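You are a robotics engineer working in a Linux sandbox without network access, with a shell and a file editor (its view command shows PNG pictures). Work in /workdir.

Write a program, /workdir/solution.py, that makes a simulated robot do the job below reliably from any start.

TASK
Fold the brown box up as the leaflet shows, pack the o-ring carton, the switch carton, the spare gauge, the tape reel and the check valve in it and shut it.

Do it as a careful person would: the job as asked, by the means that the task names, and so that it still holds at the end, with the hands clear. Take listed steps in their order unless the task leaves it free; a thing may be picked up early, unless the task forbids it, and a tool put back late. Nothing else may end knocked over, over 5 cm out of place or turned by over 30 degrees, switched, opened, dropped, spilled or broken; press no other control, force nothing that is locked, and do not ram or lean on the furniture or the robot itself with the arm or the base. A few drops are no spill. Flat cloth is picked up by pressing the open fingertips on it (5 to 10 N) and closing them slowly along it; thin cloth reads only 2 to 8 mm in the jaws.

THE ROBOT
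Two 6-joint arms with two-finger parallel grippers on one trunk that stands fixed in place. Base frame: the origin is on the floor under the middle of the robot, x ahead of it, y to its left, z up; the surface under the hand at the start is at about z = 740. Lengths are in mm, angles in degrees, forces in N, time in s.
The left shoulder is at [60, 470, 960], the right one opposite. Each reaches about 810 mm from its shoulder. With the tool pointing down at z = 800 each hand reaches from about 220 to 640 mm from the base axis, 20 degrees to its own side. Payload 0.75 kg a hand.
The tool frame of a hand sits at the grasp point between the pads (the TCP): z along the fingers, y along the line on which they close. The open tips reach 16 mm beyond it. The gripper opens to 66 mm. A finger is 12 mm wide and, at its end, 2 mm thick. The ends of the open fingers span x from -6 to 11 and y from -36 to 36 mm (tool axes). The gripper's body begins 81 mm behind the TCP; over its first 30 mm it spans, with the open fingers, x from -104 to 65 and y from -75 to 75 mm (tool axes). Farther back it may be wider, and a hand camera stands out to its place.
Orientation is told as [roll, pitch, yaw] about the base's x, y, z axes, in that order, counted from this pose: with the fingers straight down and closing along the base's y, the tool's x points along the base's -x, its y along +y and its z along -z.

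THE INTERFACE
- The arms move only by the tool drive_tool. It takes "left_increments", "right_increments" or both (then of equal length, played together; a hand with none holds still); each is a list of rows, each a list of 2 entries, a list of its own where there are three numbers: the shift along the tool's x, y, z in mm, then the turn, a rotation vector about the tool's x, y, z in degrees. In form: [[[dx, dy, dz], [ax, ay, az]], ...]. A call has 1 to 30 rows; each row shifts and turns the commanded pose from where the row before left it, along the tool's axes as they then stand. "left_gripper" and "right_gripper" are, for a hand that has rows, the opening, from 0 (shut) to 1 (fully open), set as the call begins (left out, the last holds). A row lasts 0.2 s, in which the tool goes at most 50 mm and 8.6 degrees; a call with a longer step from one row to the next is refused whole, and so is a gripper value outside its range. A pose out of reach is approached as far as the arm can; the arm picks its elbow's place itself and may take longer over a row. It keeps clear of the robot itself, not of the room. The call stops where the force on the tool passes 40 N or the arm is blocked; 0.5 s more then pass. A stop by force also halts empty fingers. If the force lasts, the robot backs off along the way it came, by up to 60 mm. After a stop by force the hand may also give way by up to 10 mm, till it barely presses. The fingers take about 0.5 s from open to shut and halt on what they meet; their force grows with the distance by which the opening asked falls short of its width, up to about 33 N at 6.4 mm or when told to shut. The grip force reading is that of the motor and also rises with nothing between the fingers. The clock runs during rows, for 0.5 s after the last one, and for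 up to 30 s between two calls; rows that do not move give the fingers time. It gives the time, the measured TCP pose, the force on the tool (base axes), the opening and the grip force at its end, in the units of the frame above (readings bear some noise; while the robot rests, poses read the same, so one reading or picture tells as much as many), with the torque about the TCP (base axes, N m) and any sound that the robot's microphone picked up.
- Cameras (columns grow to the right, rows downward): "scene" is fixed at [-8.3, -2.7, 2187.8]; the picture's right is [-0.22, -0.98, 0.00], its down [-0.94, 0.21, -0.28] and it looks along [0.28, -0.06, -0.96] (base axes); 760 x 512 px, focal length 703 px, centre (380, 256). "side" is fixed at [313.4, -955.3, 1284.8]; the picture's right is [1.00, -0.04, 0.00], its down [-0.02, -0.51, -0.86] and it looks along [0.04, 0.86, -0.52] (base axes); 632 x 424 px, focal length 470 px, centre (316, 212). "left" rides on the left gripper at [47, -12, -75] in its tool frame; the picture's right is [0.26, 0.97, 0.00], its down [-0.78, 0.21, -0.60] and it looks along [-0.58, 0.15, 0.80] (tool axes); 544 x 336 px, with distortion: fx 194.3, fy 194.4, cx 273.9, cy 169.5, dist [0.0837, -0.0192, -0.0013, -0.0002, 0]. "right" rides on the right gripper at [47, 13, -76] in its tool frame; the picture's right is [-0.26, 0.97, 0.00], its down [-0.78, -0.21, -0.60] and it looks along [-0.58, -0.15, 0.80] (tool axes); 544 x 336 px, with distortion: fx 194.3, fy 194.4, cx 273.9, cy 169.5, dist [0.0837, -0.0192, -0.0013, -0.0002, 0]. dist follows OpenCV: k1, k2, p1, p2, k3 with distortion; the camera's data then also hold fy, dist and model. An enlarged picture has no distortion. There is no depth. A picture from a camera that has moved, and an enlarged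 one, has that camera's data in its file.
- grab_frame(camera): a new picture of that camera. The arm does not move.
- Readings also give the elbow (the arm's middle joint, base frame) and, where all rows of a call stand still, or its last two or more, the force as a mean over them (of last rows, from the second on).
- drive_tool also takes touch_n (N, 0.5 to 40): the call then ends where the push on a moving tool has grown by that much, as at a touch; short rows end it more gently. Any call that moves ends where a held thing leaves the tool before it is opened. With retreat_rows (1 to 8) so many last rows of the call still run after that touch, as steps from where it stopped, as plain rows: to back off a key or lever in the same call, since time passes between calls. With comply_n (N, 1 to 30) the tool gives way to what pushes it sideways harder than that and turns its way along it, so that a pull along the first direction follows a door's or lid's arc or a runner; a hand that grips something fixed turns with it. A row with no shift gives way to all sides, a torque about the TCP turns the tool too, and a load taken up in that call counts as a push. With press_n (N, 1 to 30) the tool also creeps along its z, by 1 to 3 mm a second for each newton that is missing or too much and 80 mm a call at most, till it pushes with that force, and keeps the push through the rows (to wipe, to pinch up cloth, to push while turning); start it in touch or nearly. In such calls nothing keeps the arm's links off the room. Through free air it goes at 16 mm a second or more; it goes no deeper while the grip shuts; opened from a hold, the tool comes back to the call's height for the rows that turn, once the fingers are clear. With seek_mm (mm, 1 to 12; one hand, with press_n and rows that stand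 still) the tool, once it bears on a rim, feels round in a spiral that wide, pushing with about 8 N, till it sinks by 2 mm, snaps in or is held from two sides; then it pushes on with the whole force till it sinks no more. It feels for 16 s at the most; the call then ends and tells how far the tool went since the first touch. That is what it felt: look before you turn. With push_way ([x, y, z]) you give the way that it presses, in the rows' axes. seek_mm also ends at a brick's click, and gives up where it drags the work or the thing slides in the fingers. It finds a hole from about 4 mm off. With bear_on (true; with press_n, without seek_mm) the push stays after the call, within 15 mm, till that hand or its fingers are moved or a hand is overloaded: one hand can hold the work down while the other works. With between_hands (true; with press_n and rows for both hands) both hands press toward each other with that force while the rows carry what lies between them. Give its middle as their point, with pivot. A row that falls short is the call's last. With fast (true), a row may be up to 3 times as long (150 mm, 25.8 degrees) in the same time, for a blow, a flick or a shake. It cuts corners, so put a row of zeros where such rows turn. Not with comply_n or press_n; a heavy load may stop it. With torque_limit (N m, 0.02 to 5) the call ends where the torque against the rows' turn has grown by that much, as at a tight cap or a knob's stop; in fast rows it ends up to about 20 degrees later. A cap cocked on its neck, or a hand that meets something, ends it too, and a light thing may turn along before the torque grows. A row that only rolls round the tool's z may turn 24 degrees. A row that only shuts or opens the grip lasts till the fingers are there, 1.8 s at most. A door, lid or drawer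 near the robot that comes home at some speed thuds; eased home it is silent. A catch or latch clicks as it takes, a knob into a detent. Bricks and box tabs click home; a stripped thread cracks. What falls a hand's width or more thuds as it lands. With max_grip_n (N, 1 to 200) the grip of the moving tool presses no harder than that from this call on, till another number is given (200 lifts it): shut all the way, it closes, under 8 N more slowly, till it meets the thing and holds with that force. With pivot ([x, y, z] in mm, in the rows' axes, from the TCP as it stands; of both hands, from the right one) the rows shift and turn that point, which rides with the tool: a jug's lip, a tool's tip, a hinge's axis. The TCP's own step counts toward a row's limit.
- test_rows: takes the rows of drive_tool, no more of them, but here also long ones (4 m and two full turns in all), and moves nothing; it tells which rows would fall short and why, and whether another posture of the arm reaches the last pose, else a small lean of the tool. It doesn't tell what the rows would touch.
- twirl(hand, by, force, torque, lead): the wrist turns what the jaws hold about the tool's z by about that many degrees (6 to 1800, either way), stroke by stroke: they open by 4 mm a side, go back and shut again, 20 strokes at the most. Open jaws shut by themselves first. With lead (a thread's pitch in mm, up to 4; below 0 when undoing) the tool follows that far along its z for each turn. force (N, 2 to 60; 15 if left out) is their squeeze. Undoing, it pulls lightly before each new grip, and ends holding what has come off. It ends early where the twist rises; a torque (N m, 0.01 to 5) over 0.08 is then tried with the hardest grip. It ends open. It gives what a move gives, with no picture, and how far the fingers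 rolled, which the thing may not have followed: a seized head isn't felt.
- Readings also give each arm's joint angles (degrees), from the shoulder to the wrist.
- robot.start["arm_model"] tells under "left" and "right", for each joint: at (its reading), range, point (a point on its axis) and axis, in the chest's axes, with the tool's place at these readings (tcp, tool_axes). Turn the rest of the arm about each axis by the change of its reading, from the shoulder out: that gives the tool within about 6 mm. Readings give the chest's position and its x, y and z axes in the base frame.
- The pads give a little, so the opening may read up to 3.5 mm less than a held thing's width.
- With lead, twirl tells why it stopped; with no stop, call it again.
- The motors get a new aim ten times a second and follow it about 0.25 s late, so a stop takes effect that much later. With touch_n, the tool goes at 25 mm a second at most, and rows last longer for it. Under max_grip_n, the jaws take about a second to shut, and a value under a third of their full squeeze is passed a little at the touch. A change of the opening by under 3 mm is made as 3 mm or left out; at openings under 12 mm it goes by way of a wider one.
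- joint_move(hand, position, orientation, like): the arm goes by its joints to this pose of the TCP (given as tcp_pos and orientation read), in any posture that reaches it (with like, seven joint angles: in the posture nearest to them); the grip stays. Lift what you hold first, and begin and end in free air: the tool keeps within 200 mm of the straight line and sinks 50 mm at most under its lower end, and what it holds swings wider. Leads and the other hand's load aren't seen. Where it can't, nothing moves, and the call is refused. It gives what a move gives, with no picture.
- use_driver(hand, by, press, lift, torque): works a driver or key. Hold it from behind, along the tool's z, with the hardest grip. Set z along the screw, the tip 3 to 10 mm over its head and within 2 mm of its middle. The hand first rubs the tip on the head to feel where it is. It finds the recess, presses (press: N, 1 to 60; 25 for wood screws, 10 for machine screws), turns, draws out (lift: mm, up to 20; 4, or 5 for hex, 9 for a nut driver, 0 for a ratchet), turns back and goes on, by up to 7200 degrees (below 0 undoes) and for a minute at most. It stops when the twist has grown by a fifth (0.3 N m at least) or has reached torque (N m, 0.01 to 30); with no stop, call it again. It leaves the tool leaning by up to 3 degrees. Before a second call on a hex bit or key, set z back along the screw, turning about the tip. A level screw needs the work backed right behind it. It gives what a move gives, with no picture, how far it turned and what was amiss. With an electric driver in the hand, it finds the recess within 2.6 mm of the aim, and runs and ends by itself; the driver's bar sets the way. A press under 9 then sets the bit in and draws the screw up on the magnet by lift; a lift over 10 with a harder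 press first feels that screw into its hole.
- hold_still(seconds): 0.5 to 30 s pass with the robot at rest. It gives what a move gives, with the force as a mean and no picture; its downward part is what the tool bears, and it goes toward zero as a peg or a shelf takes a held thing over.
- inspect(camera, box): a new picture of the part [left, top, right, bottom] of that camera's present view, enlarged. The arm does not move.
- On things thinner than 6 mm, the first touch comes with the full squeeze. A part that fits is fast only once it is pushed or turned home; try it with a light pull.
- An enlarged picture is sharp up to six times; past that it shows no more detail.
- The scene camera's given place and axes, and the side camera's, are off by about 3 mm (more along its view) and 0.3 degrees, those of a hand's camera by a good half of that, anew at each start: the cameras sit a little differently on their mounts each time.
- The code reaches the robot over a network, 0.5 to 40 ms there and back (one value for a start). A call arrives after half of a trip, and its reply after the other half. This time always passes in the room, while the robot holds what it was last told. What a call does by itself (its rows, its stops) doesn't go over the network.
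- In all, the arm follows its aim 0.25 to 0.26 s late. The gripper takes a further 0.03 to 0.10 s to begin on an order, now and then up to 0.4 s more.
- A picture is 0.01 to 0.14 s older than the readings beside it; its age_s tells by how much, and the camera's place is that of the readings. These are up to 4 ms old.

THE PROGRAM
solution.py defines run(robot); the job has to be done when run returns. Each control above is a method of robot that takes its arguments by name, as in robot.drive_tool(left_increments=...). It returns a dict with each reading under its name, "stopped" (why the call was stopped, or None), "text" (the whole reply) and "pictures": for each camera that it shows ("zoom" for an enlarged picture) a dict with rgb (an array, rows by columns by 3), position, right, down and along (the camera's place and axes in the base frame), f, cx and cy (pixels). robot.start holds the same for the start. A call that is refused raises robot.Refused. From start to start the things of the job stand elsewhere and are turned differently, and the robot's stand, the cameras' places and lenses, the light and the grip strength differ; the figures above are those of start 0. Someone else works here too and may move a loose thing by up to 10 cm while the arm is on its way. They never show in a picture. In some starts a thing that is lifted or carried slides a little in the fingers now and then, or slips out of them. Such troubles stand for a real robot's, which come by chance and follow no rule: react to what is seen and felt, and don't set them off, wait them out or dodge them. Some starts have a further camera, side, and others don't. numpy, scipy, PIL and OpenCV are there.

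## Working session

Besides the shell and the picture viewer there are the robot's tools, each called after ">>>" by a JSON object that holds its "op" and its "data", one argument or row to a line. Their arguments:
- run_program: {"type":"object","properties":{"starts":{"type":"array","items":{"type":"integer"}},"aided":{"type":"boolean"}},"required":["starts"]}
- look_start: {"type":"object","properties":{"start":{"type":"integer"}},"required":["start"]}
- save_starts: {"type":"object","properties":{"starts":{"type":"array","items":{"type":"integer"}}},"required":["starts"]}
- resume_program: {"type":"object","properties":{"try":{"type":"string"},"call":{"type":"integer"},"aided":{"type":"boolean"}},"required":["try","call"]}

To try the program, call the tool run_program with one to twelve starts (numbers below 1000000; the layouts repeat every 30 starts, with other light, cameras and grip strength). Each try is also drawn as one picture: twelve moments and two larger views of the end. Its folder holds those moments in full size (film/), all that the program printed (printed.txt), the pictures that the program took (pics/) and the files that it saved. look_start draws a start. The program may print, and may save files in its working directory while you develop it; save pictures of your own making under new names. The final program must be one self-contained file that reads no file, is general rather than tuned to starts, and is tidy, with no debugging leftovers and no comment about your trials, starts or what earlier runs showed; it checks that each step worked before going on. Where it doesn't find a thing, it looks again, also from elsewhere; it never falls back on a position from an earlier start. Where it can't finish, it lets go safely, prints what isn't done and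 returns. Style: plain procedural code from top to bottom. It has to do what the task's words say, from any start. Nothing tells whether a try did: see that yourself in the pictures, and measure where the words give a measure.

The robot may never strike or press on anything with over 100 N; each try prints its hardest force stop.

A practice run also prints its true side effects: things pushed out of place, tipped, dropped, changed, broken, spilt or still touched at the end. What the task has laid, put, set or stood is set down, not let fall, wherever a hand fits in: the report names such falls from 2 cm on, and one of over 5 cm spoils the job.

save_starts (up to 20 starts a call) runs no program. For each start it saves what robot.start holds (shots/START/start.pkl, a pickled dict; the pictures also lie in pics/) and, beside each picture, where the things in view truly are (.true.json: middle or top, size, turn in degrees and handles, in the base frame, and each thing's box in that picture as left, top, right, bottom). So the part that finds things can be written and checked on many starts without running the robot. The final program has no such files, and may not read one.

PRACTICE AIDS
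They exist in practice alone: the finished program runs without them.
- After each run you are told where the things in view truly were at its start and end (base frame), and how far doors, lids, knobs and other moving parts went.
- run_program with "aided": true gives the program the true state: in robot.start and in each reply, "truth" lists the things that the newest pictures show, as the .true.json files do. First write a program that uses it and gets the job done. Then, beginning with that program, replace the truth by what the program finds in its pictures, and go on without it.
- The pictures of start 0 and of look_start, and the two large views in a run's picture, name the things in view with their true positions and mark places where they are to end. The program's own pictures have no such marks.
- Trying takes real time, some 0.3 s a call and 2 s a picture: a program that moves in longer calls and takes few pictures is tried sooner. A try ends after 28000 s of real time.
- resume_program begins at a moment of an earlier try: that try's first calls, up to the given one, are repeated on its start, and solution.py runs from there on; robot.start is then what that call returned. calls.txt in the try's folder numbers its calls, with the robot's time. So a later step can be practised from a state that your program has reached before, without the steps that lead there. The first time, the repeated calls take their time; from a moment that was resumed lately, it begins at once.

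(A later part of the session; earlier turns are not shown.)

>>> {"op": "run_program", "data": {
  "starts": [34,49,20,21,22,23,24,25,26,27,28,29],
  "aided": false
}}

```text
start 34: the program ran to its end; ended at 1896 s after 862 calls; force stops 0; side effects: none; picture: runs/071_start34/film.png
truly, at the start (base frame, mm): brown box middle [456.0, -91.0, 741.0], turned 13.0 degrees; o-ring carton middle [393.0, 314.0, 750.0], turned 174.0 degrees; brown box inside top [455.0, -90.0, 743.0], turned 13.0 degrees; switch carton middle [631.0, -283.0, 750.0], turned -103.0 degrees; spare gauge middle [431.0, -486.0, 751.0], turned -89.0 degrees; tape reel middle [401.0, 428.0, 748.0], turned -18.0 degrees; check valve middle [556.0, -348.0, 750.0], turned 71.0 degrees; brown box left lid wing middle [292.0, 102.0, 741.0], turned to 0.0 degrees (shut 90.0, open 0.0); brown box left front ear middle [355.0, -229.0, 741.0], turned to -0.0 degrees (shut 90.0, open 0.0); brown box left back ear middle [306.0, -10.0, 741.0], turned to 0.0 degrees (shut 90.0, open 0.0); brown box lid middle [407.0, 125.0, 741.0], turned to 0.0 degrees (shut 90.0, open 0.0); brown box front wall middle [480.0, -202.0, 741.0], turned to -0.0 degrees (shut 90.0, open 0.0); brown box wall top middle [487.0, -231.0, 741.0], turned to -0.0 degrees (shut 90.0, open 0.0); brown box back wall middle [431.0, 19.0, 741.0], turned to -0.0 degrees (shut 90.0, open 0.0); brown box inner wall middle [493.0, -260.0, 741.0], turned to -0.0 degrees (shut 90.0, open 0.0); brown box left side middle [330.0, -119.0, 741.0], turned to 0.0 degrees (shut 90.0, open 0.0)
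truly, at the end (base frame, mm): brown box middle [372.0, -37.0, 741.0], turned 0.0 degrees; o-ring carton middle [412.0, 10.0, 753.0], turned -90.0 degrees; brown box inside top [372.0, -35.0, 743.0], turned 0.0 degrees; switch carton middle [378.0, -65.0, 753.0], turned -90.0 degrees; spare gauge middle [328.0, -71.0, 754.0], turned 4.0 degrees; tape reel middle [337.0, 12.0, 751.0], turned -115.0 degrees; check valve middle [425.0, -68.0, 753.0], turned -89.0 degrees
truly, parts that move: brown box left lid wing turns from 90 (shut) to 0 (open) degrees: 0 at the start, 0 to 172 on the way, 97.7 at the end; brown box left front ear turns from 90 (shut) to 0 (open) degrees: -0 at the start, -78.5 to 172 on the way, 89.6 at the end; brown box left back ear turns from 90 (shut) to 0 (open) degrees: 0 at the start, -78.4 to 172 on the way, 89.5 at the end; brown box lid turns from 90 (shut) to 0 (open) degrees: 0 at the start, -1 to 94.6 on the way, 94.3 at the end; brown box front wall turns from 90 (shut) to 0 (open) degrees: -0 at the start, -0.5 to 90.7 on the way, 89.5 at the end; brown box wall top turns from 90 (shut) to 0 (open) degrees: -0 at the start, -1.5 to 98.1 on the way, 94.9 at the end; brown box back wall turns from 90 (shut) to 0 (open) degrees: -0 at the start, -0.1 to 90.6 on the way, 87.8 at the end; brown box inner wall turns from 90 (shut) to 0 (open) degrees: -0 at the start, -0 to 109.9 on the way, 84.3 at the end
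74 s: carry check valve
122 s: carry o-ring carton
157 s: carry switch carton
194 s: drag
220 s: pinch side-
266 s: drag
298 s: pinch side+
339 s: bend side+
396 s: bend side-
462 s: drag
500 s: fold_ear front ear+
551 s: squeeze_ear front ear+
610 s: fold_ear back ear+
662 s: squeeze_ear back ear+
721 s: drag
762 s: fold_ear front ear-
816 s: squeeze_ear front ear-
869 s: fold_ear back ear-
933 s: squeeze_ear back ear-
986 s: pinch inner
1040 s: roll_front
1127 s: drag
1162 s: pinch wing-
1208 s: drag
1244 s: pinch wing+
1290 s: bend wing+
1340 s: bend wing-
1401 s: drag
1444 s: pinch flap
1482 s: bend flap
1536 s: carry tape reel
1557 s: carry tape reel
1598 s: carry o-ring carton
1643 s: carry spare gauge
1685 s: carry switch carton
1726 s: carry check valve
1773 s: shut_lid
1873 s: look_at_lid
The box is folded, packed and shut.

start 49: the program ran to its end; ended at 2204 s after 962 calls; force stops 1, the hardest at 40 N; side effects: none; picture: runs/071_start49/film.png
truly, at the start (base frame, mm): brown box middle [397.0, 45.0, 741.0], turned 150.0 degrees; o-ring carton middle [300.0, 287.0, 750.0], turned 127.0 degrees; brown box inside top [397.0, 43.0, 743.0], turned 150.0 degrees; switch carton middle [441.0, -430.0, 750.0], turned 69.0 degrees; spare gauge middle [561.0, -368.0, 751.0], turned -111.0 degrees; tape reel middle [439.0, 315.0, 748.0], turned -9.0 degrees; check valve middle [291.0, -377.0, 750.0], turned -168.0 degrees; brown box right back ear middle [230.0, 12.0, 741.0], turned to 0.0 degrees (shut 90.0, open 0.0); brown box right side middle [287.0, 109.0, 741.0], turned to 0.0 degrees (shut 90.0, open 0.0); brown box left lid wing middle [386.0, -209.0, 741.0], turned to 0.0 degrees (shut 90.0, open 0.0); brown box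 back wall middle [340.0, -53.0, 741.0], turned to -0.0 degrees (shut 90.0, open 0.0); brown box lid middle [286.0, -146.0, 741.0], turned to 0.0 degrees (shut 90.0, open 0.0); brown box lid flap middle [234.0, -236.0, 741.0], turned to 0.0 degrees (shut 90.0, open 0.0); brown box left back ear middle [451.0, -117.0, 741.0], turned to 0.0 degrees (shut 90.0, open 0.0); brown box right lid wing middle [183.0, -90.0, 741.0], turned to 0.0 degrees (shut 90.0, open 0.0); brown box right front ear middle [344.0, 207.0, 741.0], turned to -0.0 degrees (shut 90.0, open 0.0)
truly, at the end (base frame, mm): brown box middle [375.0, 42.0, 741.0], turned -179.0 degrees; o-ring carton middle [337.0, 73.0, 753.0], turned 91.0 degrees; brown box inside top [375.0, 40.0, 743.0], turned -179.0 degrees; switch carton middle [373.0, 2.0, 753.0], turned -90.0 degrees; spare gauge middle [423.0, -10.0, 754.0], turned -4.0 degrees; tape reel middle [410.0, 78.0, 751.0], turned 74.0 degrees; check valve middle [323.0, 0.0, 753.0], turned -90.0 degrees
truly, parts that move: brown box right back ear turns from 90 (shut) to 0 (open) degrees: 0 at the start, -76.4 to 172 on the way, 89.5 at the end; brown box right side turns from 90 (shut) to 0 (open) degrees: 0 at the start, 0 to 160.5 on the way, 90 at the end; brown box left lid wing turns from 90 (shut) to 0 (open) degrees: 0 at the start, 0 to 172 on the way, 92.7 at the end; brown box back wall turns from 90 (shut) to 0 (open) degrees: -0 at the start, -0.2 to 90.5 on the way, 87.7 at the end; brown box lid turns from 90 (shut) to 0 (open) degrees: 0 at the start, -1 to 94.6 on the way, 93.9 at the end; brown box lid flap turns from 90 (shut) to 0 (open) degrees: 0 at the start, 0 to 132.9 on the way, 85.9 at the end; brown box left back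 ear turns from 90 (shut) to 0 (open) degrees: 0 at the start, -76.6 to 172 on the way, 89.5 at the end; brown box right lid wing turns from 90 (shut) to 0 (open) degrees: 0 at the start, 0 to 172 on the way, 97.4 at the end
76 s: carry tape reel
121 s: carry check valve
155 s: carry o-ring carton
238 s: drag
267 s: pinch side+
pinch was stopped: stopped in row 2 (left hand): the force on the tool passed its limit at 40 N (the readings are from after the stop); the commanded pose is now the measured one
308 s: pinch side+
382 s: drag
412 s: pinch side-
451 s: pinch side-
496 s: bend side-
554 s: bend side+
651 s: drag
677 s: fold_ear front ear-
728 s: squeeze_ear front ear-
789 s: fold_ear back ear-
842 s: squeeze_ear back ear-
942 s: drag
970 s: fold_ear front ear+
1025 s: squeeze_ear front ear+
1080 s: fold_ear back ear+
1144 s: squeeze_ear back ear+
1197 s: pinch inner
1249 s: roll_front
1354 s: drag
1391 s: pinch wing+
1439 s: pinch wing-
1481 s: pinch wing-
1524 s: bend wing-
1574 s: bend wing+
1652 s: drag
1693 s: pinch flap
1734 s: bend flap
1816 s: carry tape reel
1884 s: carry o-ring carton
1922 s: carry spare gauge
1987 s: carry switch carton
2037 s: carry check valve
2081 s: shut_lid
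2181 s: look_at_lid
The box is folded, packed and shut.

start 20: the program ran to its end; ended at 1957 s after 882 calls; force stops 0; side effects: none; picture: runs/071_start20/film.png
truly, at the start (base frame, mm): brown box middle [425.0, 85.0, 741.0], turned 176.0 degrees; o-ring carton middle [380.0, 415.0, 750.0], turned 40.0 degrees; brown box inside top [425.0, 84.0, 743.0], turned 176.0 degrees; switch carton middle [447.0, -362.0, 750.0], turned -36.0 degrees; spare gauge middle [575.0, -350.0, 751.0], turned 69.0 degrees; tape reel middle [449.0, 533.0, 748.0], turned 39.0 degrees; check valve middle [329.0, -342.0, 750.0], turned 129.0 degrees; brown box right side middle [297.0, 95.0, 741.0], turned to 0.0 degrees (shut 90.0, open 0.0); brown box right front ear middle [306.0, 207.0, 741.0], turned to -0.0 degrees (shut 90.0, open 0.0); brown box front wall middle [434.0, 198.0, 741.0], turned to -0.0 degrees (shut 90.0, open 0.0); brown box wall top middle [436.0, 228.0, 741.0], turned to -0.0 degrees (shut 90.0, open 0.0); brown box right back ear middle [289.0, -17.0, 741.0], turned to 0.0 degrees (shut 90.0, open 0.0); brown box right lid wing middle [291.0, -130.0, 741.0], turned to 0.0 degrees (shut 90.0, open 0.0); brown box inner wall middle [438.0, 257.0, 741.0], turned to -0.0 degrees (shut 90.0, open 0.0); brown box lid middle [408.0, -135.0, 741.0], turned to 0.0 degrees (shut 90.0, open 0.0); brown box back wall middle [416.0, -27.0, 741.0], turned to -0.0 degrees (shut 90.0, open 0.0)
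truly, at the end (base frame, mm): brown box middle [379.0, 40.0, 741.0], turned -179.0 degrees; o-ring carton middle [339.0, 71.0, 753.0], turned 90.0 degrees; brown box inside top [380.0, 38.0, 743.0], turned -179.0 degrees; switch carton middle [375.0, -3.0, 753.0], turned -89.0 degrees; spare gauge middle [428.0, -3.0, 754.0], turned -2.0 degrees; tape reel middle [415.0, 78.0, 751.0], turned 128.0 degrees; check valve middle [329.0, 4.0, 753.0], turned 91.0 degrees
truly, parts that move: brown box right side turns from 90 (shut) to 0 (open) degrees: 0 at the start, 0 to 160.9 on the way, 91.1 at the end; brown box right front ear turns from 90 (shut) to 0 (open) degrees: -0 at the start, -77.7 to 172 on the way, 89.6 at the end; brown box front wall turns from 90 (shut) to 0 (open) degrees: -0 at the start, -0.2 to 91.1 on the way, 89.5 at the end; brown box wall top turns from 90 (shut) to 0 (open) degrees: -0 at the start, -0.1 to 97.5 on the way, 94.9 at the end; brown box right back ear turns from 90 (shut) to 0 (open) degrees: 0 at the start, -77.6 to 172 on the way, 89.5 at the end; brown box right lid wing turns from 90 (shut) to 0 (open) degrees: 0 at the start, 0 to 172 on the way, 97.4 at the end; brown box inner wall turns from 90 (shut) to 0 (open) degrees: -0 at the start, -0 to 109.1 on the way, 84.3 at the end; brown box lid turns from 90 (shut) to 0 (open) degrees: 0 at the start, -0.9 to 94.6 on the way, 94.5 at the end
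74 s: carry switch carton
120 s: carry check valve
144 s: carry check valve
180 s: pinch side+
220 s: pinch side+
274 s: drag
304 s: pinch side-
344 s: pinch side-
387 s: bend side-
445 s: bend side+
512 s: drag
555 s: fold_ear front ear-
606 s: squeeze_ear front ear-
666 s: fold_ear back ear-
718 s: squeeze_ear back ear-
777 s: drag
818 s: fold_ear front ear+
873 s: squeeze_ear front ear+
927 s: fold_ear back ear+
985 s: squeeze_ear back ear+
1041 s: pinch inner
1096 s: roll_front
1176 s: carry spare gauge
1213 s: drag
1244 s: pinch wing+
1294 s: pinch wing-
1337 s: bend wing-
1388 s: drag
1429 s: bend wing+
1482 s: drag
1514 s: pinch flap
1554 s: bend flap
1608 s: carry tape reel
1655 s: carry o-ring carton
1696 s: carry spare gauge
1744 s: carry switch carton
1788 s: carry check valve
1836 s: shut_lid
1934 s: look_at_lid
The box is folded, packed and shut.

start 21: the program ran to its end; ended at 2008 s after 903 calls; force stops 1, the hardest at 40 N; side effects: none; picture: runs/071_start21/film.png
truly, at the start (base frame, mm): brown box middle [478.0, -13.0, 741.0], turned -167.0 degrees; o-ring carton middle [480.0, 428.0, 750.0], turned -162.0 degrees; brown box inside top [478.0, -14.0, 743.0], turned -167.0 degrees; switch carton middle [325.0, -307.0, 750.0], turned -124.0 degrees; spare gauge middle [738.0, -348.0, 751.0], turned -105.0 degrees; tape reel middle [309.0, 334.0, 748.0], turned -125.0 degrees; check valve middle [379.0, -402.0, 750.0], turned -157.0 degrees; brown box right front ear middle [328.0, 68.0, 741.0], turned to -0.0 degrees (shut 90.0, open 0.0); brown box front wall middle [452.0, 98.0, 741.0], turned to -0.0 degrees (shut 90.0, open 0.0); brown box wall top middle [446.0, 127.0, 741.0], turned to -0.0 degrees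 (shut 90.0, open 0.0); brown box inner wall middle [439.0, 156.0, 741.0], turned to -0.0 degrees (shut 90.0, open 0.0); brown box right side middle [353.0, -41.0, 741.0], turned to 0.0 degrees (shut 90.0, open 0.0); brown box right lid wing middle [414.0, -258.0, 741.0], turned to 0.0 degrees (shut 90.0, open 0.0); brown box right back ear middle [378.0, -151.0, 741.0], turned to 0.0 degrees (shut 90.0, open 0.0); brown box left front ear middle [577.0, 126.0, 741.0], turned to -0.0 degrees (shut 90.0, open 0.0); brown box lid middle [528.0, -228.0, 741.0], turned to 0.0 degrees (shut 90.0, open 0.0)
truly, at the end (base frame, mm): brown box middle [371.0, 50.0, 741.0], turned -178.0 degrees; o-ring carton middle [330.0, 80.0, 753.0], turned 92.0 degrees; brown box inside top [371.0, 48.0, 743.0], turned -178.0 degrees; switch carton middle [362.0, 7.0, 753.0], turned 92.0 degrees; spare gauge middle [415.0, 3.0, 754.0], turned 0.0 degrees; tape reel middle [407.0, 88.0, 751.0], turned -42.0 degrees; check valve middle [316.0, 11.0, 753.0], turned -89.0 degrees
truly, parts that move: brown box right front ear turns from 90 (shut) to 0 (open) degrees: -0 at the start, -77 to 172 on the way, 89.6 at the end; brown box front wall turns from 90 (shut) to 0 (open) degrees: -0 at the start, -0.2 to 90.8 on the way, 89.5 at the end; brown box wall top turns from 90 (shut) to 0 (open) degrees: -0 at the start, -1.2 to 97.7 on the way, 94.9 at the end; brown box inner wall turns from 90 (shut) to 0 (open) degrees: -0 at the start, -0 to 109.8 on the way, 84.3 at the end; brown box right side turns from 90 (shut) to 0 (open) degrees: 0 at the start, 0 to 160.7 on the way, 90.1 at the end; brown box right lid wing turns from 90 (shut) to 0 (open) degrees: 0 at the start, 0 to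 172 on the way, 98.5 at the end; brown box right back ear turns from 90 (shut) to 0 (open) degrees: 0 at the start, -77 to 172 on the way, 89.5 at the end; brown box left front ear turns from 90 (shut) to 0 (open) degrees: -0 at the start, -77.2 to 172 on the way, 89.6 at the end
75 s: carry check valve
117 s: carry tape reel
147 s: carry switch carton
172 s: carry switch carton
207 s: drag
241 s: pinch side+
pinch was stopped: stopped in row 2 (left hand): the force on the tool passed its limit at 40 N (the readings are from after the stop); the commanded pose is now the measured one
281 s: pinch side+
332 s: drag
363 s: pinch side-
409 s: bend side-
468 s: bend side+
539 s: drag
578 s: fold_ear front ear-
629 s: squeeze_ear front ear-
689 s: fold_ear back ear-
743 s: squeeze_ear back ear-
802 s: drag
844 s: fold_ear front ear+
899 s: squeeze_ear front ear+
953 s: fold_ear back ear+
1012 s: squeeze_ear back ear+
1063 s: pinch inner
1117 s: roll_front
1204 s: drag
1238 s: pinch wing+
1287 s: drag
1324 s: pinch wing-
1370 s: bend wing-
1420 s: bend wing+
1476 s: drag
1519 s: pinch flap
1558 s: bend flap
1616 s: carry tape reel
1658 s: carry o-ring carton
1696 s: carry spare gauge
1752 s: carry spare gauge
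1798 s: carry switch carton
1846 s: carry check valve
1886 s: shut_lid
1985 s: look_at_lid
The box is folded, packed and shut.

start 22: the program ran to its end; ended at 1793 s after 815 calls; force stops 0; side effects: none; picture: runs/071_start22/film.png
truly, at the start (base frame, mm): brown box middle [439.0, -71.0, 741.0], turned 11.0 degrees; o-ring carton middle [453.0, 506.0, 750.0], turned -165.0 degrees; brown box inside top [439.0, -69.0, 743.0], turned 11.0 degrees; switch carton middle [462.0, -366.0, 750.0], turned -160.0 degrees; spare gauge middle [558.0, -379.0, 751.0], turned 34.0 degrees; tape reel middle [361.0, 326.0, 748.0], turned -161.0 degrees; check valve middle [352.0, -380.0, 750.0], turned 124.0 degrees; brown box left front ear middle [335.0, -206.0, 741.0], turned to -0.0 degrees (shut 90.0, open 0.0); brown box front wall middle [460.0, -182.0, 741.0], turned to -0.0 degrees (shut 90.0, open 0.0); brown box wall top middle [466.0, -212.0, 741.0], turned to -0.0 degrees (shut 90.0, open 0.0); brown box inner wall middle [472.0, -240.0, 741.0], turned to -0.0 degrees (shut 90.0, open 0.0); brown box left side middle [313.0, -95.0, 741.0], turned to 0.0 degrees (shut 90.0, open 0.0); brown box left lid wing middle [281.0, 127.0, 741.0], turned to 0.0 degrees (shut 90.0, open 0.0); brown box left back ear middle [292.0, 15.0, 741.0], turned to 0.0 degrees (shut 90.0, open 0.0); brown box lid middle [397.0, 146.0, 741.0], turned to 0.0 degrees (shut 90.0, open 0.0); brown box back wall middle [417.0, 40.0, 741.0], turned to -0.0 degrees (shut 90.0, open 0.0)
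truly, at the end (base frame, mm): brown box middle [382.0, -36.0, 741.0], turned -1.0 degrees; o-ring carton middle [421.0, 10.0, 753.0], turned -92.0 degrees; brown box inside top [382.0, -34.0, 743.0], turned -1.0 degrees; switch carton middle [388.0, -64.0, 753.0], turned -91.0 degrees; spare gauge middle [336.0, -71.0, 754.0], turned 176.0 degrees; tape reel middle [347.0, 9.0, 751.0], turned 103.0 degrees; check valve middle [434.0, -66.0, 753.0], turned 89.0 degrees
truly, parts that move: brown box left front ear turns from 90 (shut) to 0 (open) degrees: -0 at the start, -78.4 to 172 on the way, 89.6 at the end; brown box front wall turns from 90 (shut) to 0 (open) degrees: -0 at the start, -0.2 to 91.2 on the way, 89.5 at the end; brown box wall top turns from 90 (shut) to 0 (open) degrees: -0 at the start, -1.2 to 90.6 on the way, 90.5 at the end; brown box inner wall turns from 90 (shut) to 0 (open) degrees: -0 at the start, -0 to 113.5 on the way, 88.7 at the end; brown box left side turns from 90 (shut) to 0 (open) degrees: 0 at the start, 0 to 161.1 on the way, 91.3 at the end; brown box left lid wing turns from 90 (shut) to 0 (open) degrees: 0 at the start, 0 to 172 on the way, 97.7 at the end; brown box left back ear turns from 90 (shut) to 0 (open) degrees: 0 at the start, -78.3 to 172 on the way, 89.5 at the end; brown box lid turns from 90 (shut) to 0 (open) degrees: 0 at the start, -1 to 94.6 on the way, 94.4 at the end
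74 s: carry switch carton
117 s: carry tape reel
149 s: drag
174 s: pinch side-
228 s: drag
260 s: pinch side+
306 s: bend side+
362 s: bend side-
428 s: drag
470 s: fold_ear front ear+
521 s: squeeze_ear front ear+
580 s: fold_ear back ear+
632 s: squeeze_ear back ear+
692 s: drag
735 s: fold_ear front ear-
790 s: squeeze_ear front ear-
843 s: fold_ear back ear-
907 s: squeeze_ear back ear-
960 s: pinch inner
1011 s: roll_front
The fingertip sticks on the inner wall; it is set anew, nearer to the crease.
1108 s: drag
1140 s: pinch wing-
1188 s: pinch wing+
1236 s: bend wing+
1286 s: bend wing-
1339 s: drag
1372 s: pinch flap
1411 s: bend flap
1465 s: carry tape reel
1504 s: carry o-ring carton
1550 s: carry spare gauge
1592 s: carry switch carton
1627 s: carry check valve
1670 s: shut_lid
1770 s: look_at_lid
The box is folded, packed and shut.

start 23: the program ran to its end; ended at 2980 s after 1229 calls; force stops 0; side effects: none; picture: runs/071_start23/film.png
truly, at the start (base frame, mm): brown box middle [427.0, 77.0, 741.0], turned 167.0 degrees; o-ring carton middle [328.0, 297.0, 750.0], turned 149.0 degrees; brown box inside top [426.0, 75.0, 743.0], turned 167.0 degrees; switch carton middle [542.0, -244.0, 750.0], turned -39.0 degrees; spare gauge middle [279.0, -418.0, 751.0], turned -8.0 degrees; tape reel middle [641.0, 297.0, 748.0], turned -90.0 degrees; check valve middle [518.0, -374.0, 750.0], turned -17.0 degrees; brown box lid middle [376.0, -138.0, 741.0], turned to 0.0 degrees (shut 90.0, open 0.0); brown box right lid wing middle [261.0, -115.0, 741.0], turned to 0.0 degrees (shut 90.0, open 0.0); brown box lid flap middle [353.0, -239.0, 741.0], turned to 0.0 degrees (shut 90.0, open 0.0); brown box back wall middle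 [401.0, -33.0, 741.0], turned to -0.0 degrees (shut 90.0, open 0.0); brown box right back ear middle [277.0, -3.0, 741.0], turned to 0.0 degrees (shut 90.0, open 0.0); brown box right side middle [302.0, 106.0, 741.0], turned to 0.0 degrees (shut 90.0, open 0.0); brown box left lid wing middle [490.0, -169.0, 741.0], turned to 0.0 degrees (shut 90.0, open 0.0); brown box right front ear middle [328.0, 216.0, 741.0], turned to -0.0 degrees (shut 90.0, open 0.0); brown box left back ear middle [526.0, -62.0, 741.0], turned to 0.0 degrees (shut 90.0, open 0.0)
truly, at the end (base frame, mm): brown box middle [400.0, 95.0, 741.0], turned -176.0 degrees; o-ring carton middle [362.0, 138.0, 753.0], turned 92.0 degrees; brown box inside top [401.0, 93.0, 743.0], turned -176.0 degrees; switch carton middle [398.0, 52.0, 753.0], turned -86.0 degrees; spare gauge middle [444.0, 80.0, 754.0], turned -151.0 degrees; tape reel middle [434.0, 139.0, 751.0], turned -130.0 degrees; check valve middle [320.0, 97.0, 753.0], turned 72.0 degrees
truly, parts that move: brown box lid turns from 90 (shut) to 0 (open) degrees: 0 at the start, -0.3 to 125.9 on the way, 118.3 at the end; brown box right lid wing turns from 90 (shut) to 0 (open) degrees: 0 at the start, 0 to 172 on the way, 109.8 at the end; brown box lid flap turns from 90 (shut) to 0 (open) degrees: 0 at the start, 0 to 128.8 on the way, 64.8 at the end; brown box back wall turns from 90 (shut) to 0 (open) degrees: -0 at the start, -0.2 to 24.5 on the way, 23.5 at the end; brown box right back ear turns from 90 (shut) to 0 (open) degrees: 0 at the start, -78.9 to 172 on the way, 95 at the end; brown box right side turns from 90 (shut) to 0 (open) degrees: 0 at the start, 0 to 161.3 on the way, 89 at the end; brown box left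 lid wing turns from 90 (shut) to 0 (open) degrees: 0 at the start, 0 to 172 on the way, 100.7 at the end; brown box right front ear turns from 90 (shut) to 0 (open) degrees: -0 at the start, -78.9 to 172 on the way, 89.6 at the end
74 s: carry o-ring carton
119 s: carry switch carton
155 s: drag
181 s: pinch side+
233 s: drag
260 s: pinch side-
297 s: pinch side-
335 s: pinch side-
380 s: pinch side-
426 s: drag
457 s: bend side-
515 s: bend side+
581 s: drag
625 s: fold_ear front ear-
675 s: squeeze_ear front ear-
737 s: fold_ear back ear-
789 s: squeeze_ear back ear-
849 s: drag
893 s: fold_ear front ear+
947 s: squeeze_ear front ear+
1001 s: fold_ear back ear+
1065 s: squeeze_ear back ear+
1122 s: pinch inner
1175 s: roll_front
1258 s: carry check valve
1294 s: carry spare gauge
1419 s: drag
1450 s: pinch wing+
1498 s: pinch wing-
1540 s: pinch wing-
1583 s: bend wing-
1633 s: bend wing+
1776 s: drag
1807 s: pinch flap
1847 s: bend flap
1994 s: carry tape reel
2128 s: carry o-ring carton
2257 s: carry spare gauge
2301 s: carry switch carton
2348 s: carry check valve
2389 s: shut_lid
2488 s: look_at_lid
2511 s: shut_lid
2583 s: look_at_lid
2605 s: shut_lid
2678 s: look_at_lid
Trouble while shutting the lid: the lid does not stay shut
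2701 s: shut_lid
2773 s: look_at_lid
2796 s: shut_lid
2866 s: look_at_lid
2888 s: shut_lid
2958 s: look_at_lid
Trouble while shutting the lid: the lid does not stay shut
Not done: shutting the lid

start 24: the program ran to its end; ended at 1954 s after 880 calls; force stops 0; side effects: none; picture: runs/071_start24/film.png
truly, at the start (base frame, mm): brown box middle [474.0, 118.0, 741.0], turned 172.0 degrees; o-ring carton middle [320.0, 324.0, 750.0], turned 57.0 degrees; brown box inside top [474.0, 116.0, 743.0], turned 172.0 degrees; switch carton middle [317.0, -266.0, 750.0], turned 106.0 degrees; spare gauge middle [596.0, -366.0, 751.0], turned 152.0 degrees; tape reel middle [480.0, 403.0, 748.0], turned -10.0 degrees; check valve middle [346.0, -458.0, 750.0], turned -132.0 degrees; brown box right lid wing middle [326.0, -88.0, 741.0], turned to 0.0 degrees (shut 90.0, open 0.0); brown box lid middle [443.0, -101.0, 741.0], turned to 0.0 degrees (shut 90.0, open 0.0); brown box lid flap middle [428.0, -204.0, 741.0], turned to 0.0 degrees (shut 90.0, open 0.0); brown box right side middle [347.0, 136.0, 741.0], turned to 0.0 degrees (shut 90.0, open 0.0); brown box right back ear middle [332.0, 24.0, 741.0], turned to 0.0 degrees (shut 90.0, open 0.0); brown box right front ear middle [363.0, 247.0, 741.0], turned to -0.0 degrees (shut 90.0, open 0.0); brown box back wall middle [458.0, 6.0, 741.0], turned to -0.0 degrees (shut 90.0, open 0.0); brown box front wall middle [490.0, 230.0, 741.0], turned to -0.0 degrees (shut 90.0, open 0.0); brown box left lid wing middle [559.0, -121.0, 741.0], turned to 0.0 degrees (shut 90.0, open 0.0)
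truly, at the end (base frame, mm): brown box middle [381.0, 33.0, 741.0], turned 180.0 degrees; o-ring carton middle [345.0, 69.0, 753.0], turned 90.0 degrees; brown box inside top [381.0, 31.0, 743.0], turned 180.0 degrees; switch carton middle [376.0, -10.0, 753.0], turned -90.0 degrees; spare gauge middle [430.0, -11.0, 754.0], turned -2.0 degrees; tape reel middle [417.0, 69.0, 751.0], turned 80.0 degrees; check valve middle [330.0, -6.0, 753.0], turned 90.0 degrees
truly, parts that move: brown box right lid wing turns from 90 (shut) to 0 (open) degrees: 0 at the start, 0 to 172 on the way, 96.8 at the end; brown box lid turns from 90 (shut) to 0 (open) degrees: 0 at the start, -0.8 to 94.6 on the way, 94.4 at the end; brown box lid flap turns from 90 (shut) to 0 (open) degrees: 0 at the start, 0 to 132.8 on the way, 85.3 at the end; brown box right side turns from 90 (shut) to 0 (open) degrees: 0 at the start, 0 to 161 on the way, 90.1 at the end; brown box right back ear turns from 90 (shut) to 0 (open) degrees: 0 at the start, -78.1 to 172 on the way, 89.5 at the end; brown box right front ear turns from 90 (shut) to 0 (open) degrees: -0 at the start, -78.1 to 172 on the way, 89.6 at the end; brown box back wall turns from 90 (shut) to 0 (open) degrees: -0 at the start, -0.2 to 90.6 on the way, 87.8 at the end; brown box front wall turns from 90 (shut) to 0 (open) degrees: -0 at the start, -1 to 90.8 on the way, 89.5 at the end
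74 s: carry o-ring carton
124 s: carry switch carton
157 s: drag
191 s: pinch side+
240 s: drag
270 s: pinch side-
310 s: pinch side-
374 s: drag
409 s: bend side-
467 s: bend side+
537 s: drag
578 s: fold_ear front ear-
630 s: squeeze_ear front ear-
690 s: fold_ear back ear-
744 s: squeeze_ear back ear-
804 s: drag
846 s: fold_ear front ear+
900 s: squeeze_ear front ear+
953 s: fold_ear back ear+
1017 s: squeeze_ear back ear+
1071 s: pinch inner
1126 s: roll_front
1206 s: drag
1238 s: pinch wing+
1284 s: drag
1318 s: pinch wing-
1365 s: bend wing-
1413 s: bend wing+
1467 s: drag
1499 s: pinch flap
1539 s: bend flap
1593 s: carry tape reel
1638 s: carry o-ring carton
1684 s: carry spare gauge
1735 s: carry switch carton
1781 s: carry check valve
1833 s: shut_lid
1932 s: look_at_lid
The box is folded, packed and shut.

start 25: the program ran to its end; ended at 1890 s after 872 calls; force stops 0; side effects: none; picture: runs/071_start25/film.png
truly, at the start (base frame, mm): brown box middle [362.0, 49.0, 741.0], turned 143.0 degrees; o-ring carton middle [519.0, 435.0, 750.0], turned -42.0 degrees; brown box inside top [361.0, 48.0, 743.0], turned 143.0 degrees; switch carton middle [663.0, -395.0, 750.0], turned -179.0 degrees; spare gauge middle [272.0, -419.0, 751.0], turned 180.0 degrees; tape reel middle [253.0, 360.0, 748.0], turned -30.0 degrees; check valve middle [531.0, -287.0, 750.0], turned 44.0 degrees; brown box front wall middle [430.0, 140.0, 741.0], turned to -0.0 degrees (shut 90.0, open 0.0); brown box left back ear middle [397.0, -118.0, 741.0], turned to 0.0 degrees (shut 90.0, open 0.0); brown box wall top middle [447.0, 164.0, 741.0], turned to -0.0 degrees (shut 90.0, open 0.0); brown box left lid wing middle [322.0, -202.0, 741.0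], turned to 0.0 degrees (shut 90.0, open 0.0); brown box inner wall middle [465.0, 187.0, 741.0], turned to -0.0 degrees (shut 90.0, open 0.0); brown box right front ear middle [326.0, 216.0, 741.0], turned to -0.0 degrees (shut 90.0, open 0.0); brown box right side middle [259.0, 125.0, 741.0], turned to 0.0 degrees (shut 90.0, open 0.0); brown box back wall middle [294.0, -42.0, 741.0], turned to -0.0 degrees (shut 90.0, open 0.0); brown box lid middle [230.0, -129.0, 741.0], turned to 0.0 degrees (shut 90.0, open 0.0)
truly, at the end (base frame, mm): brown box middle [381.0, 41.0, 741.0], turned -180.0 degrees; o-ring carton middle [340.0, 77.0, 753.0], turned 90.0 degrees; brown box inside top [381.0, 39.0, 743.0], turned -180.0 degrees; switch carton middle [376.0, -6.0, 753.0], turned -90.0 degrees; spare gauge middle [425.0, -6.0, 754.0], turned -2.0 degrees; tape reel middle [418.0, 78.0, 751.0], turned 59.0 degrees; check valve middle [328.0, 2.0, 753.0], turned 91.0 degrees
truly, parts that move: brown box front wall turns from 90 (shut) to 0 (open) degrees: -0 at the start, -0.2 to 90.8 on the way, 89.5 at the end; brown box left back ear turns from 90 (shut) to 0 (open) degrees: 0 at the start, -76.6 to 172 on the way, 89.5 at the end; brown box wall top turns from 90 (shut) to 0 (open) degrees: -0 at the start, -0.2 to 97.6 on the way, 94.9 at the end; brown box left lid wing turns from 90 (shut) to 0 (open) degrees: 0 at the start, 0 to 172 on the way, 91.4 at the end; brown box inner wall turns from 90 (shut) to 0 (open) degrees: -0 at the start, -0 to 109.8 on the way, 84.4 at the end; brown box right front ear turns from 90 (shut) to 0 (open) degrees: -0 at the start, -74.8 to 172 on the way, 89.6 at the end; brown box right side turns from 90 (shut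) to 0 (open) degrees: 0 at the start, 0 to 160.2 on the way, 90.1 at the end; brown box back wall turns from 90 (shut) to 0 (open) degrees: -0 at the start, -0.2 to 90.6 on the way, 87.8 at the end
74 s: carry check valve
120 s: drag
152 s: pinch side+
197 s: drag
228 s: pinch side+
282 s: drag
312 s: pinch side-
352 s: pinch side-
393 s: bend side-
451 s: bend side+
509 s: drag
551 s: fold_ear front ear-
601 s: squeeze_ear front ear-
664 s: fold_ear back ear-
716 s: squeeze_ear back ear-
773 s: drag
818 s: fold_ear front ear+
872 s: squeeze_ear front ear+
926 s: fold_ear back ear+
983 s: squeeze_ear back ear+
1036 s: pinch inner
1090 s: roll_front
1176 s: drag
1214 s: pinch wing+
1262 s: pinch wing-
1307 s: bend wing-
1356 s: bend wing+
1410 s: drag
1441 s: pinch flap
1482 s: bend flap
1536 s: carry tape reel
1582 s: carry o-ring carton
1633 s: carry spare gauge
1684 s: carry switch carton
1726 s: carry check valve
1768 s: shut_lid
1868 s: look_at_lid
The box is folded, packed and shut.

start 26: the program ran to its end; ended at 2079 s after 935 calls; force stops 0; side effects: none; picture: runs/071_start26/film.png
truly, at the start (base frame, mm): brown box middle [383.0, 40.0, 741.0], turned -166.0 degrees; o-ring carton middle [388.0, 452.0, 750.0], turned -76.0 degrees; brown box inside top [384.0, 38.0, 743.0], turned -166.0 degrees; switch carton middle [501.0, -371.0, 750.0], turned -173.0 degrees; spare gauge middle [333.0, -510.0, 751.0], turned -47.0 degrees; tape reel middle [327.0, 294.0, 748.0], turned -7.0 degrees; check valve middle [507.0, -447.0, 750.0], turned -152.0 degrees; brown box front wall middle [357.0, 150.0, 741.0], turned to -0.0 degrees (shut 90.0, open 0.0); brown box wall top middle [350.0, 179.0, 741.0], turned to -0.0 degrees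 (shut 90.0, open 0.0); brown box right front ear middle [233.0, 119.0, 741.0], turned to -0.0 degrees (shut 90.0, open 0.0); brown box right side middle [259.0, 10.0, 741.0], turned to 0.0 degrees (shut 90.0, open 0.0); brown box inner wall middle [343.0, 208.0, 741.0], turned to -0.0 degrees (shut 90.0, open 0.0); brown box right lid wing middle [322.0, -206.0, 741.0], turned to 0.0 degrees (shut 90.0, open 0.0); brown box lid middle [435.0, -175.0, 741.0], turned to 0.0 degrees (shut 90.0, open 0.0); brown box left front ear middle [482.0, 179.0, 741.0], turned to -0.0 degrees (shut 90.0, open 0.0); brown box left side middle [508.0, 70.0, 741.0], turned to 0.0 degrees (shut 90.0, open 0.0)
truly, at the end (base frame, mm): brown box middle [375.0, 32.0, 741.0], turned 180.0 degrees; o-ring carton middle [335.0, 66.0, 753.0], turned 89.0 degrees; brown box inside top [375.0, 31.0, 743.0], turned 180.0 degrees; switch carton middle [361.0, -9.0, 753.0], turned 89.0 degrees; spare gauge middle [417.0, -15.0, 754.0], turned -14.0 degrees; tape reel middle [409.0, 67.0, 751.0], turned 78.0 degrees; check valve middle [315.0, -7.0, 753.0], turned -90.0 degrees
truly, parts that move: brown box front wall turns from 90 (shut) to 0 (open) degrees: -0 at the start, -0.9 to 91.2 on the way, 89.5 at the end; brown box wall top turns from 90 (shut) to 0 (open) degrees: -0 at the start, -1.5 to 97.2 on the way, 94.8 at the end; brown box right front ear turns from 90 (shut) to 0 (open) degrees: -0 at the start, -78.9 to 172 on the way, 89.6 at the end; brown box right side turns from 90 (shut) to 0 (open) degrees: 0 at the start, 0 to 161.6 on the way, 90.8 at the end; brown box inner wall turns from 90 (shut) to 0 (open) degrees: -0 at the start, -0.1 to 109.5 on the way, 84.4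 at the end; brown box right lid wing turns from 90 (shut) to 0 (open) degrees: 0 at the start, 0 to 172 on the way, 98.3 at the end; brown box lid turns from 90 (shut) to 0 (open) degrees: 0 at the start, -1 to 94.6 on the way, 94.5 at the end; brown box left front ear turns from 90 (shut) to 0 (open) degrees: -0 at the start, -76.5 to 172 on the way, 89.6 at the end
75 s: carry switch carton
121 s: carry tape reel
152 s: drag
187 s: pinch side+
230 s: pinch side+
275 s: drag
305 s: pinch side-
346 s: pinch side-
389 s: bend side-
445 s: bend side+
The left hand goes on from its reading: it found no way there; nothing moved
bend was stopped: a pose is out of reach
483 s: drag
518 s: pinch side+
553 s: pinch side+
590 s: pinch side+
625 s: bend side+
690 s: drag
728 s: fold_ear front ear-
780 s: squeeze_ear front ear-
840 s: fold_ear back ear-
892 s: squeeze_ear back ear-
952 s: drag
996 s: fold_ear front ear+
1051 s: squeeze_ear front ear+
1105 s: fold_ear back ear+
1170 s: squeeze_ear back ear+
1222 s: pinch inner
1272 s: roll_front
The fingertip sticks on the inner wall; it is set anew, nearer to the crease.
1372 s: drag
1405 s: pinch wing+
1451 s: pinch wing-
1498 s: bend wing-
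1545 s: bend wing+
1598 s: drag
1637 s: pinch flap
1676 s: bend flap
1730 s: carry tape reel
1778 s: carry o-ring carton
1832 s: carry spare gauge
1871 s: carry switch carton
1917 s: carry check valve
1957 s: shut_lid
2056 s: look_at_lid
The box is folded, packed and shut.

start 27: the program ran to its end; ended at 2008 s after 895 calls; force stops 1, the hardest at 40 N; side effects: none; picture: runs/071_start27/film.png
truly, at the start (base frame, mm): brown box middle [453.0, 103.0, 741.0], turned 176.0 degrees; o-ring carton middle [400.0, 364.0, 750.0], turned -105.0 degrees; brown box inside top [453.0, 101.0, 743.0], turned 176.0 degrees; switch carton middle [642.0, -472.0, 750.0], turned -165.0 degrees; spare gauge middle [577.0, -257.0, 751.0], turned -20.0 degrees; tape reel middle [680.0, 333.0, 748.0], turned -129.0 degrees; check valve middle [659.0, -346.0, 750.0], turned 1.0 degrees; brown box lid flap middle [433.0, -221.0, 741.0], turned to 0.0 degrees (shut 90.0, open 0.0); brown box right lid wing middle [322.0, -114.0, 741.0], turned to 0.0 degrees (shut 90.0, open 0.0); brown box lid middle [439.0, -118.0, 741.0], turned to 0.0 degrees (shut 90.0, open 0.0); brown box right side middle [325.0, 111.0, 741.0], turned to 0.0 degrees (shut 90.0, open 0.0); brown box right back ear middle [318.0, -2.0, 741.0], turned to 0.0 degrees (shut 90.0, open 0.0); brown box left lid wing middle [557.0, -129.0, 741.0], turned to 0.0 degrees (shut 90.0, open 0.0); brown box back wall middle [446.0, -10.0, 741.0], turned to -0.0 degrees (shut 90.0, open 0.0); brown box right front ear middle [332.0, 223.0, 741.0], turned to -0.0 degrees (shut 90.0, open 0.0); brown box front wall middle [460.0, 216.0, 741.0], turned to -0.0 degrees (shut 90.0, open 0.0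)
truly, at the end (base frame, mm): brown box middle [381.0, 46.0, 741.0], turned 180.0 degrees; o-ring carton middle [344.0, 81.0, 753.0], turned 90.0 degrees; brown box inside top [381.0, 44.0, 743.0], turned 180.0 degrees; switch carton middle [376.0, 6.0, 753.0], turned -90.0 degrees; spare gauge middle [430.0, -2.0, 754.0], turned -3.0 degrees; tape reel middle [417.0, 86.0, 751.0], turned 126.0 degrees; check valve middle [329.0, 8.0, 753.0], turned 90.0 degrees
truly, parts that move: brown box lid flap turns from 90 (shut) to 0 (open) degrees: 0 at the start, 0 to 135.9 on the way, 85.3 at the end; brown box right lid wing turns from 90 (shut) to 0 (open) degrees: 0 at the start, 0 to 172 on the way, 97 at the end; brown box lid turns from 90 (shut) to 0 (open) degrees: 0 at the start, -0.7 to 94.6 on the way, 94.4 at the end; brown box right side turns from 90 (shut) to 0 (open) degrees: 0 at the start, 0 to 160.8 on the way, 90.1 at the end; brown box right back ear turns from 90 (shut) to 0 (open) degrees: 0 at the start, -77.2 to 172 on the way, 89.5 at the end; brown box left lid wing turns from 90 (shut) to 0 (open) degrees: 0 at the start, 0 to 172 on the way, 91.2 at the end; brown box back wall turns from 90 (shut) to 0 (open) degrees: -0 at the start, -0.2 to 90.6 on the way, 87.8 at the end; brown box right front ear turns from 90 (shut) to 0 (open) degrees: -0 at the start, -77.3 to 172 on the way, 89.6 at the end
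75 s: carry o-ring carton
126 s: carry spare gauge
146 s: carry spare gauge
194 s: drag
229 s: pinch side+
278 s: drag
311 s: pinch side-
351 s: pinch side-
pinch was stopped: stopped in row 1 (left hand): the force on the tool passed its limit at 40 N (the readings are from after the stop); the commanded pose is now the measured one
391 s: pinch side-
435 s: bend side-
494 s: bend side+
563 s: drag
604 s: fold_ear front ear-
656 s: squeeze_ear front ear-
715 s: fold_ear back ear-
767 s: squeeze_ear back ear-
828 s: drag
874 s: fold_ear front ear+
929 s: squeeze_ear front ear+
985 s: fold_ear back ear+
1049 s: squeeze_ear back ear+
1101 s: pinch inner
1156 s: roll_front
1239 s: drag
1278 s: pinch wing+
1330 s: drag
1366 s: pinch wing-
1413 s: bend wing-
1462 s: bend wing+
1515 s: drag
1554 s: pinch flap
1596 s: bend flap
1650 s: carry tape reel
1713 s: carry o-ring carton
1754 s: carry spare gauge
1802 s: carry switch carton
1846 s: carry check valve
1888 s: shut_lid
1985 s: look_at_lid
The box is folded, packed and shut.

start 28: the program ran to its end; ended at 2013 s after 916 calls; force stops 0; side effects: none; picture: runs/071_start28/film.png
truly, at the start (base frame, mm): brown box middle [385.0, 94.0, 741.0], turned -172.0 degrees; o-ring carton middle [330.0, 363.0, 750.0], turned 119.0 degrees; brown box inside top [385.0, 92.0, 743.0], turned -172.0 degrees; switch carton middle [616.0, -245.0, 750.0], turned -74.0 degrees; spare gauge middle [539.0, -360.0, 751.0], turned 54.0 degrees; tape reel middle [451.0, 375.0, 748.0], turned 124.0 degrees; check valve middle [360.0, -350.0, 750.0], turned -169.0 degrees; brown box lid flap middle [430.0, -228.0, 741.0], turned to 0.0 degrees (shut 90.0, open 0.0); brown box lid middle [416.0, -125.0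, 741.0], turned to 0.0 degrees (shut 90.0, open 0.0); brown box right lid wing middle [300.0, -145.0, 741.0], turned to 0.0 degrees (shut 90.0, open 0.0); brown box front wall middle [369.0, 206.0, 741.0], turned to -0.0 degrees (shut 90.0, open 0.0); brown box right front ear middle [242.0, 187.0, 741.0], turned to -0.0 degrees (shut 90.0, open 0.0); brown box right side middle [258.0, 76.0, 741.0], turned to 0.0 degrees (shut 90.0, open 0.0); brown box wall top middle [365.0, 236.0, 741.0], turned to -0.0 degrees (shut 90.0, open 0.0); brown box inner wall middle [360.0, 265.0, 741.0], turned to -0.0 degrees (shut 90.0, open 0.0); brown box back wall middle [400.0, -18.0, 741.0], turned to -0.0 degrees (shut 90.0, open 0.0)
truly, at the end (base frame, mm): brown box middle [383.0, 37.0, 741.0], turned -179.0 degrees; o-ring carton middle [343.0, 72.0, 753.0], turned 90.0 degrees; brown box inside top [383.0, 35.0, 743.0], turned -179.0 degrees; switch carton middle [379.0, -3.0, 753.0], turned -90.0 degrees; spare gauge middle [430.0, -12.0, 754.0], turned -3.0 degrees; tape reel middle [417.0, 77.0, 751.0], turned -145.0 degrees; check valve middle [331.0, -3.0, 753.0], turned 91.0 degrees
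truly, parts that move: brown box lid flap turns from 90 (shut) to 0 (open) degrees: 0 at the start, 0 to 134.6 on the way, 85.5 at the end; brown box lid turns from 90 (shut) to 0 (open) degrees: 0 at the start, -0.9 to 94.6 on the way, 94.3 at the end; brown box right lid wing turns from 90 (shut) to 0 (open) degrees: 0 at the start, 0 to 172 on the way, 98.7 at the end; brown box front wall turns from 90 (shut) to 0 (open) degrees: -0 at the start, -0.5 to 91.2 on the way, 89.5 at the end; brown box right front ear turns from 90 (shut) to 0 (open) degrees: -0 at the start, -78.5 to 172 on the way, 89.6 at the end; brown box right side turns from 90 (shut) to 0 (open) degrees: 0 at the start, 0 to 161.1 on the way, 91.2 at the end; brown box wall top turns from 90 (shut) to 0 (open) degrees: -0 at the start, -1.5 to 97.2 on the way, 93.4 at the end; brown box inner wall turns from 90 (shut) to 0 (open) degrees: -0 at the start, -0 to 109.6 on the way, 85.8 at the end
74 s: carry check valve
116 s: carry check valve
150 s: carry o-ring carton
196 s: drag
222 s: pinch side+
269 s: drag
300 s: pinch side-
340 s: pinch side-
386 s: bend side-
442 s: drag
488 s: bend side+
552 s: drag
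590 s: fold_ear front ear-
641 s: squeeze_ear front ear-
700 s: fold_ear back ear-
752 s: squeeze_ear back ear-
811 s: drag
855 s: fold_ear front ear+
910 s: squeeze_ear front ear+
964 s: fold_ear back ear+
1029 s: squeeze_ear back ear+
1085 s: pinch inner
1139 s: roll_front
The fingertip sticks on the inner wall; it is set anew, nearer to the crease.
1232 s: carry spare gauge
1265 s: carry spare gauge
1304 s: drag
1336 s: pinch wing+
1384 s: pinch wing-
1430 s: bend wing-
1480 s: bend wing+
1533 s: drag
1566 s: pinch flap
1608 s: bend flap
1662 s: carry tape reel
1705 s: carry o-ring carton
1752 s: carry spare gauge
1798 s: carry switch carton
1843 s: carry check valve
1889 s: shut_lid
1991 s: look_at_lid
The box is folded, packed and shut.

start 29: the program ran to its end; ended at 1823 s after 813 calls; force stops 0; side effects: none; picture: runs/071_start29/film.png
truly, at the start (base frame, mm): brown box middle [417.0, 77.0, 741.0], turned 155.0 degrees; o-ring carton middle [245.0, 366.0, 750.0], turned 172.0 degrees; brown box inside top [417.0, 76.0, 743.0], turned 155.0 degrees; switch carton middle [525.0, -301.0, 750.0], turned 77.0 degrees; spare gauge middle [615.0, -349.0, 751.0], turned -150.0 degrees; tape reel middle [349.0, 397.0, 748.0], turned 46.0 degrees; check valve middle [434.0, -270.0, 750.0], turned 7.0 degrees; brown box right side middle [301.0, 132.0, 741.0], turned to 0.0 degrees (shut 90.0, open 0.0); brown box lid middle [323.0, -123.0, 741.0], turned to 0.0 degrees (shut 90.0, open 0.0); brown box right front ear middle [350.0, 234.0, 741.0], turned to -0.0 degrees (shut 90.0, open 0.0); brown box lid flap middle [279.0, -216.0, 741.0], turned to 0.0 degrees (shut 90.0, open 0.0); brown box right back ear middle [254.0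, 30.0, 741.0], turned to 0.0 degrees (shut 90.0, open 0.0); brown box left lid wing middle [428.0, -176.0, 741.0], turned to 0.0 degrees (shut 90.0, open 0.0); brown box back wall middle [369.0, -25.0, 741.0], turned to -0.0 degrees (shut 90.0, open 0.0); brown box front wall middle [466.0, 180.0, 741.0], turned to -0.0 degrees (shut 90.0, open 0.0); brown box right lid wing middle [215.0, -76.0, 741.0], turned to 0.0 degrees (shut 90.0, open 0.0)
truly, at the end (base frame, mm): brown box middle [381.0, 37.0, 741.0], turned 180.0 degrees; o-ring carton middle [344.0, 71.0, 753.0], turned 90.0 degrees; brown box inside top [381.0, 36.0, 743.0], turned 180.0 degrees; switch carton middle [375.0, -9.0, 753.0], turned 89.0 degrees; spare gauge middle [427.0, -12.0, 754.0], turned 0.0 degrees; tape reel middle [417.0, 76.0, 751.0], turned 135.0 degrees; check valve middle [331.0, -1.0, 753.0], turned 89.0 degrees
truly, parts that move: brown box right side turns from 90 (shut) to 0 (open) degrees: 0 at the start, 0 to 160.7 on the way, 91.2 at the end; brown box lid turns from 90 (shut) to 0 (open) degrees: 0 at the start, -1 to 94.6 on the way, 94.5 at the end; brown box right front ear turns from 90 (shut) to 0 (open) degrees: -0 at the start, -77.1 to 172 on the way, 89.6 at the end; brown box lid flap turns from 90 (shut) to 0 (open) degrees: 0 at the start, 0 to 132.7 on the way, 85.2 at the end; brown box right back ear turns from 90 (shut) to 0 (open) degrees: 0 at the start, -77.1 to 172 on the way, 89.5 at the end; brown box left lid wing turns from 90 (shut) to 0 (open) degrees: 0 at the start, 0 to 172 on the way, 92.3 at the end; brown box back wall turns from 90 (shut) to 0 (open) degrees: -0 at the start, -0.1 to 90.6 on the way, 87.8 at the end; brown box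 front wall turns from 90 (shut) to 0 (open) degrees: -0 at the start, -1 to 91.2 on the way, 89.5 at the end
74 s: carry switch carton
121 s: carry check valve
155 s: drag
183 s: pinch side+
231 s: drag
263 s: pinch side-
305 s: bend side-
363 s: bend side+
431 s: drag
470 s: fold_ear front ear-
522 s: squeeze_ear front ear-
582 s: fold_ear back ear-
634 s: squeeze_ear back ear-
694 s: drag
734 s: fold_ear front ear+
789 s: squeeze_ear front ear+
842 s: fold_ear back ear+
911 s: squeeze_ear back ear+
967 s: pinch inner
1023 s: roll_front
The fingertip sticks on the inner wall; it is set anew, nearer to the crease.
1116 s: drag
1155 s: pinch wing+
1205 s: pinch wing-
1253 s: bend wing-
1302 s: bend wing+
1357 s: drag
1385 s: pinch flap
1424 s: bend flap
1478 s: carry tape reel
1522 s: carry o-ring carton
1561 s: carry spare gauge
1618 s: carry switch carton
1659 s: carry check valve
1700 s: shut_lid
1800 s: look_at_lid
The box is folded, packed and shut.
```

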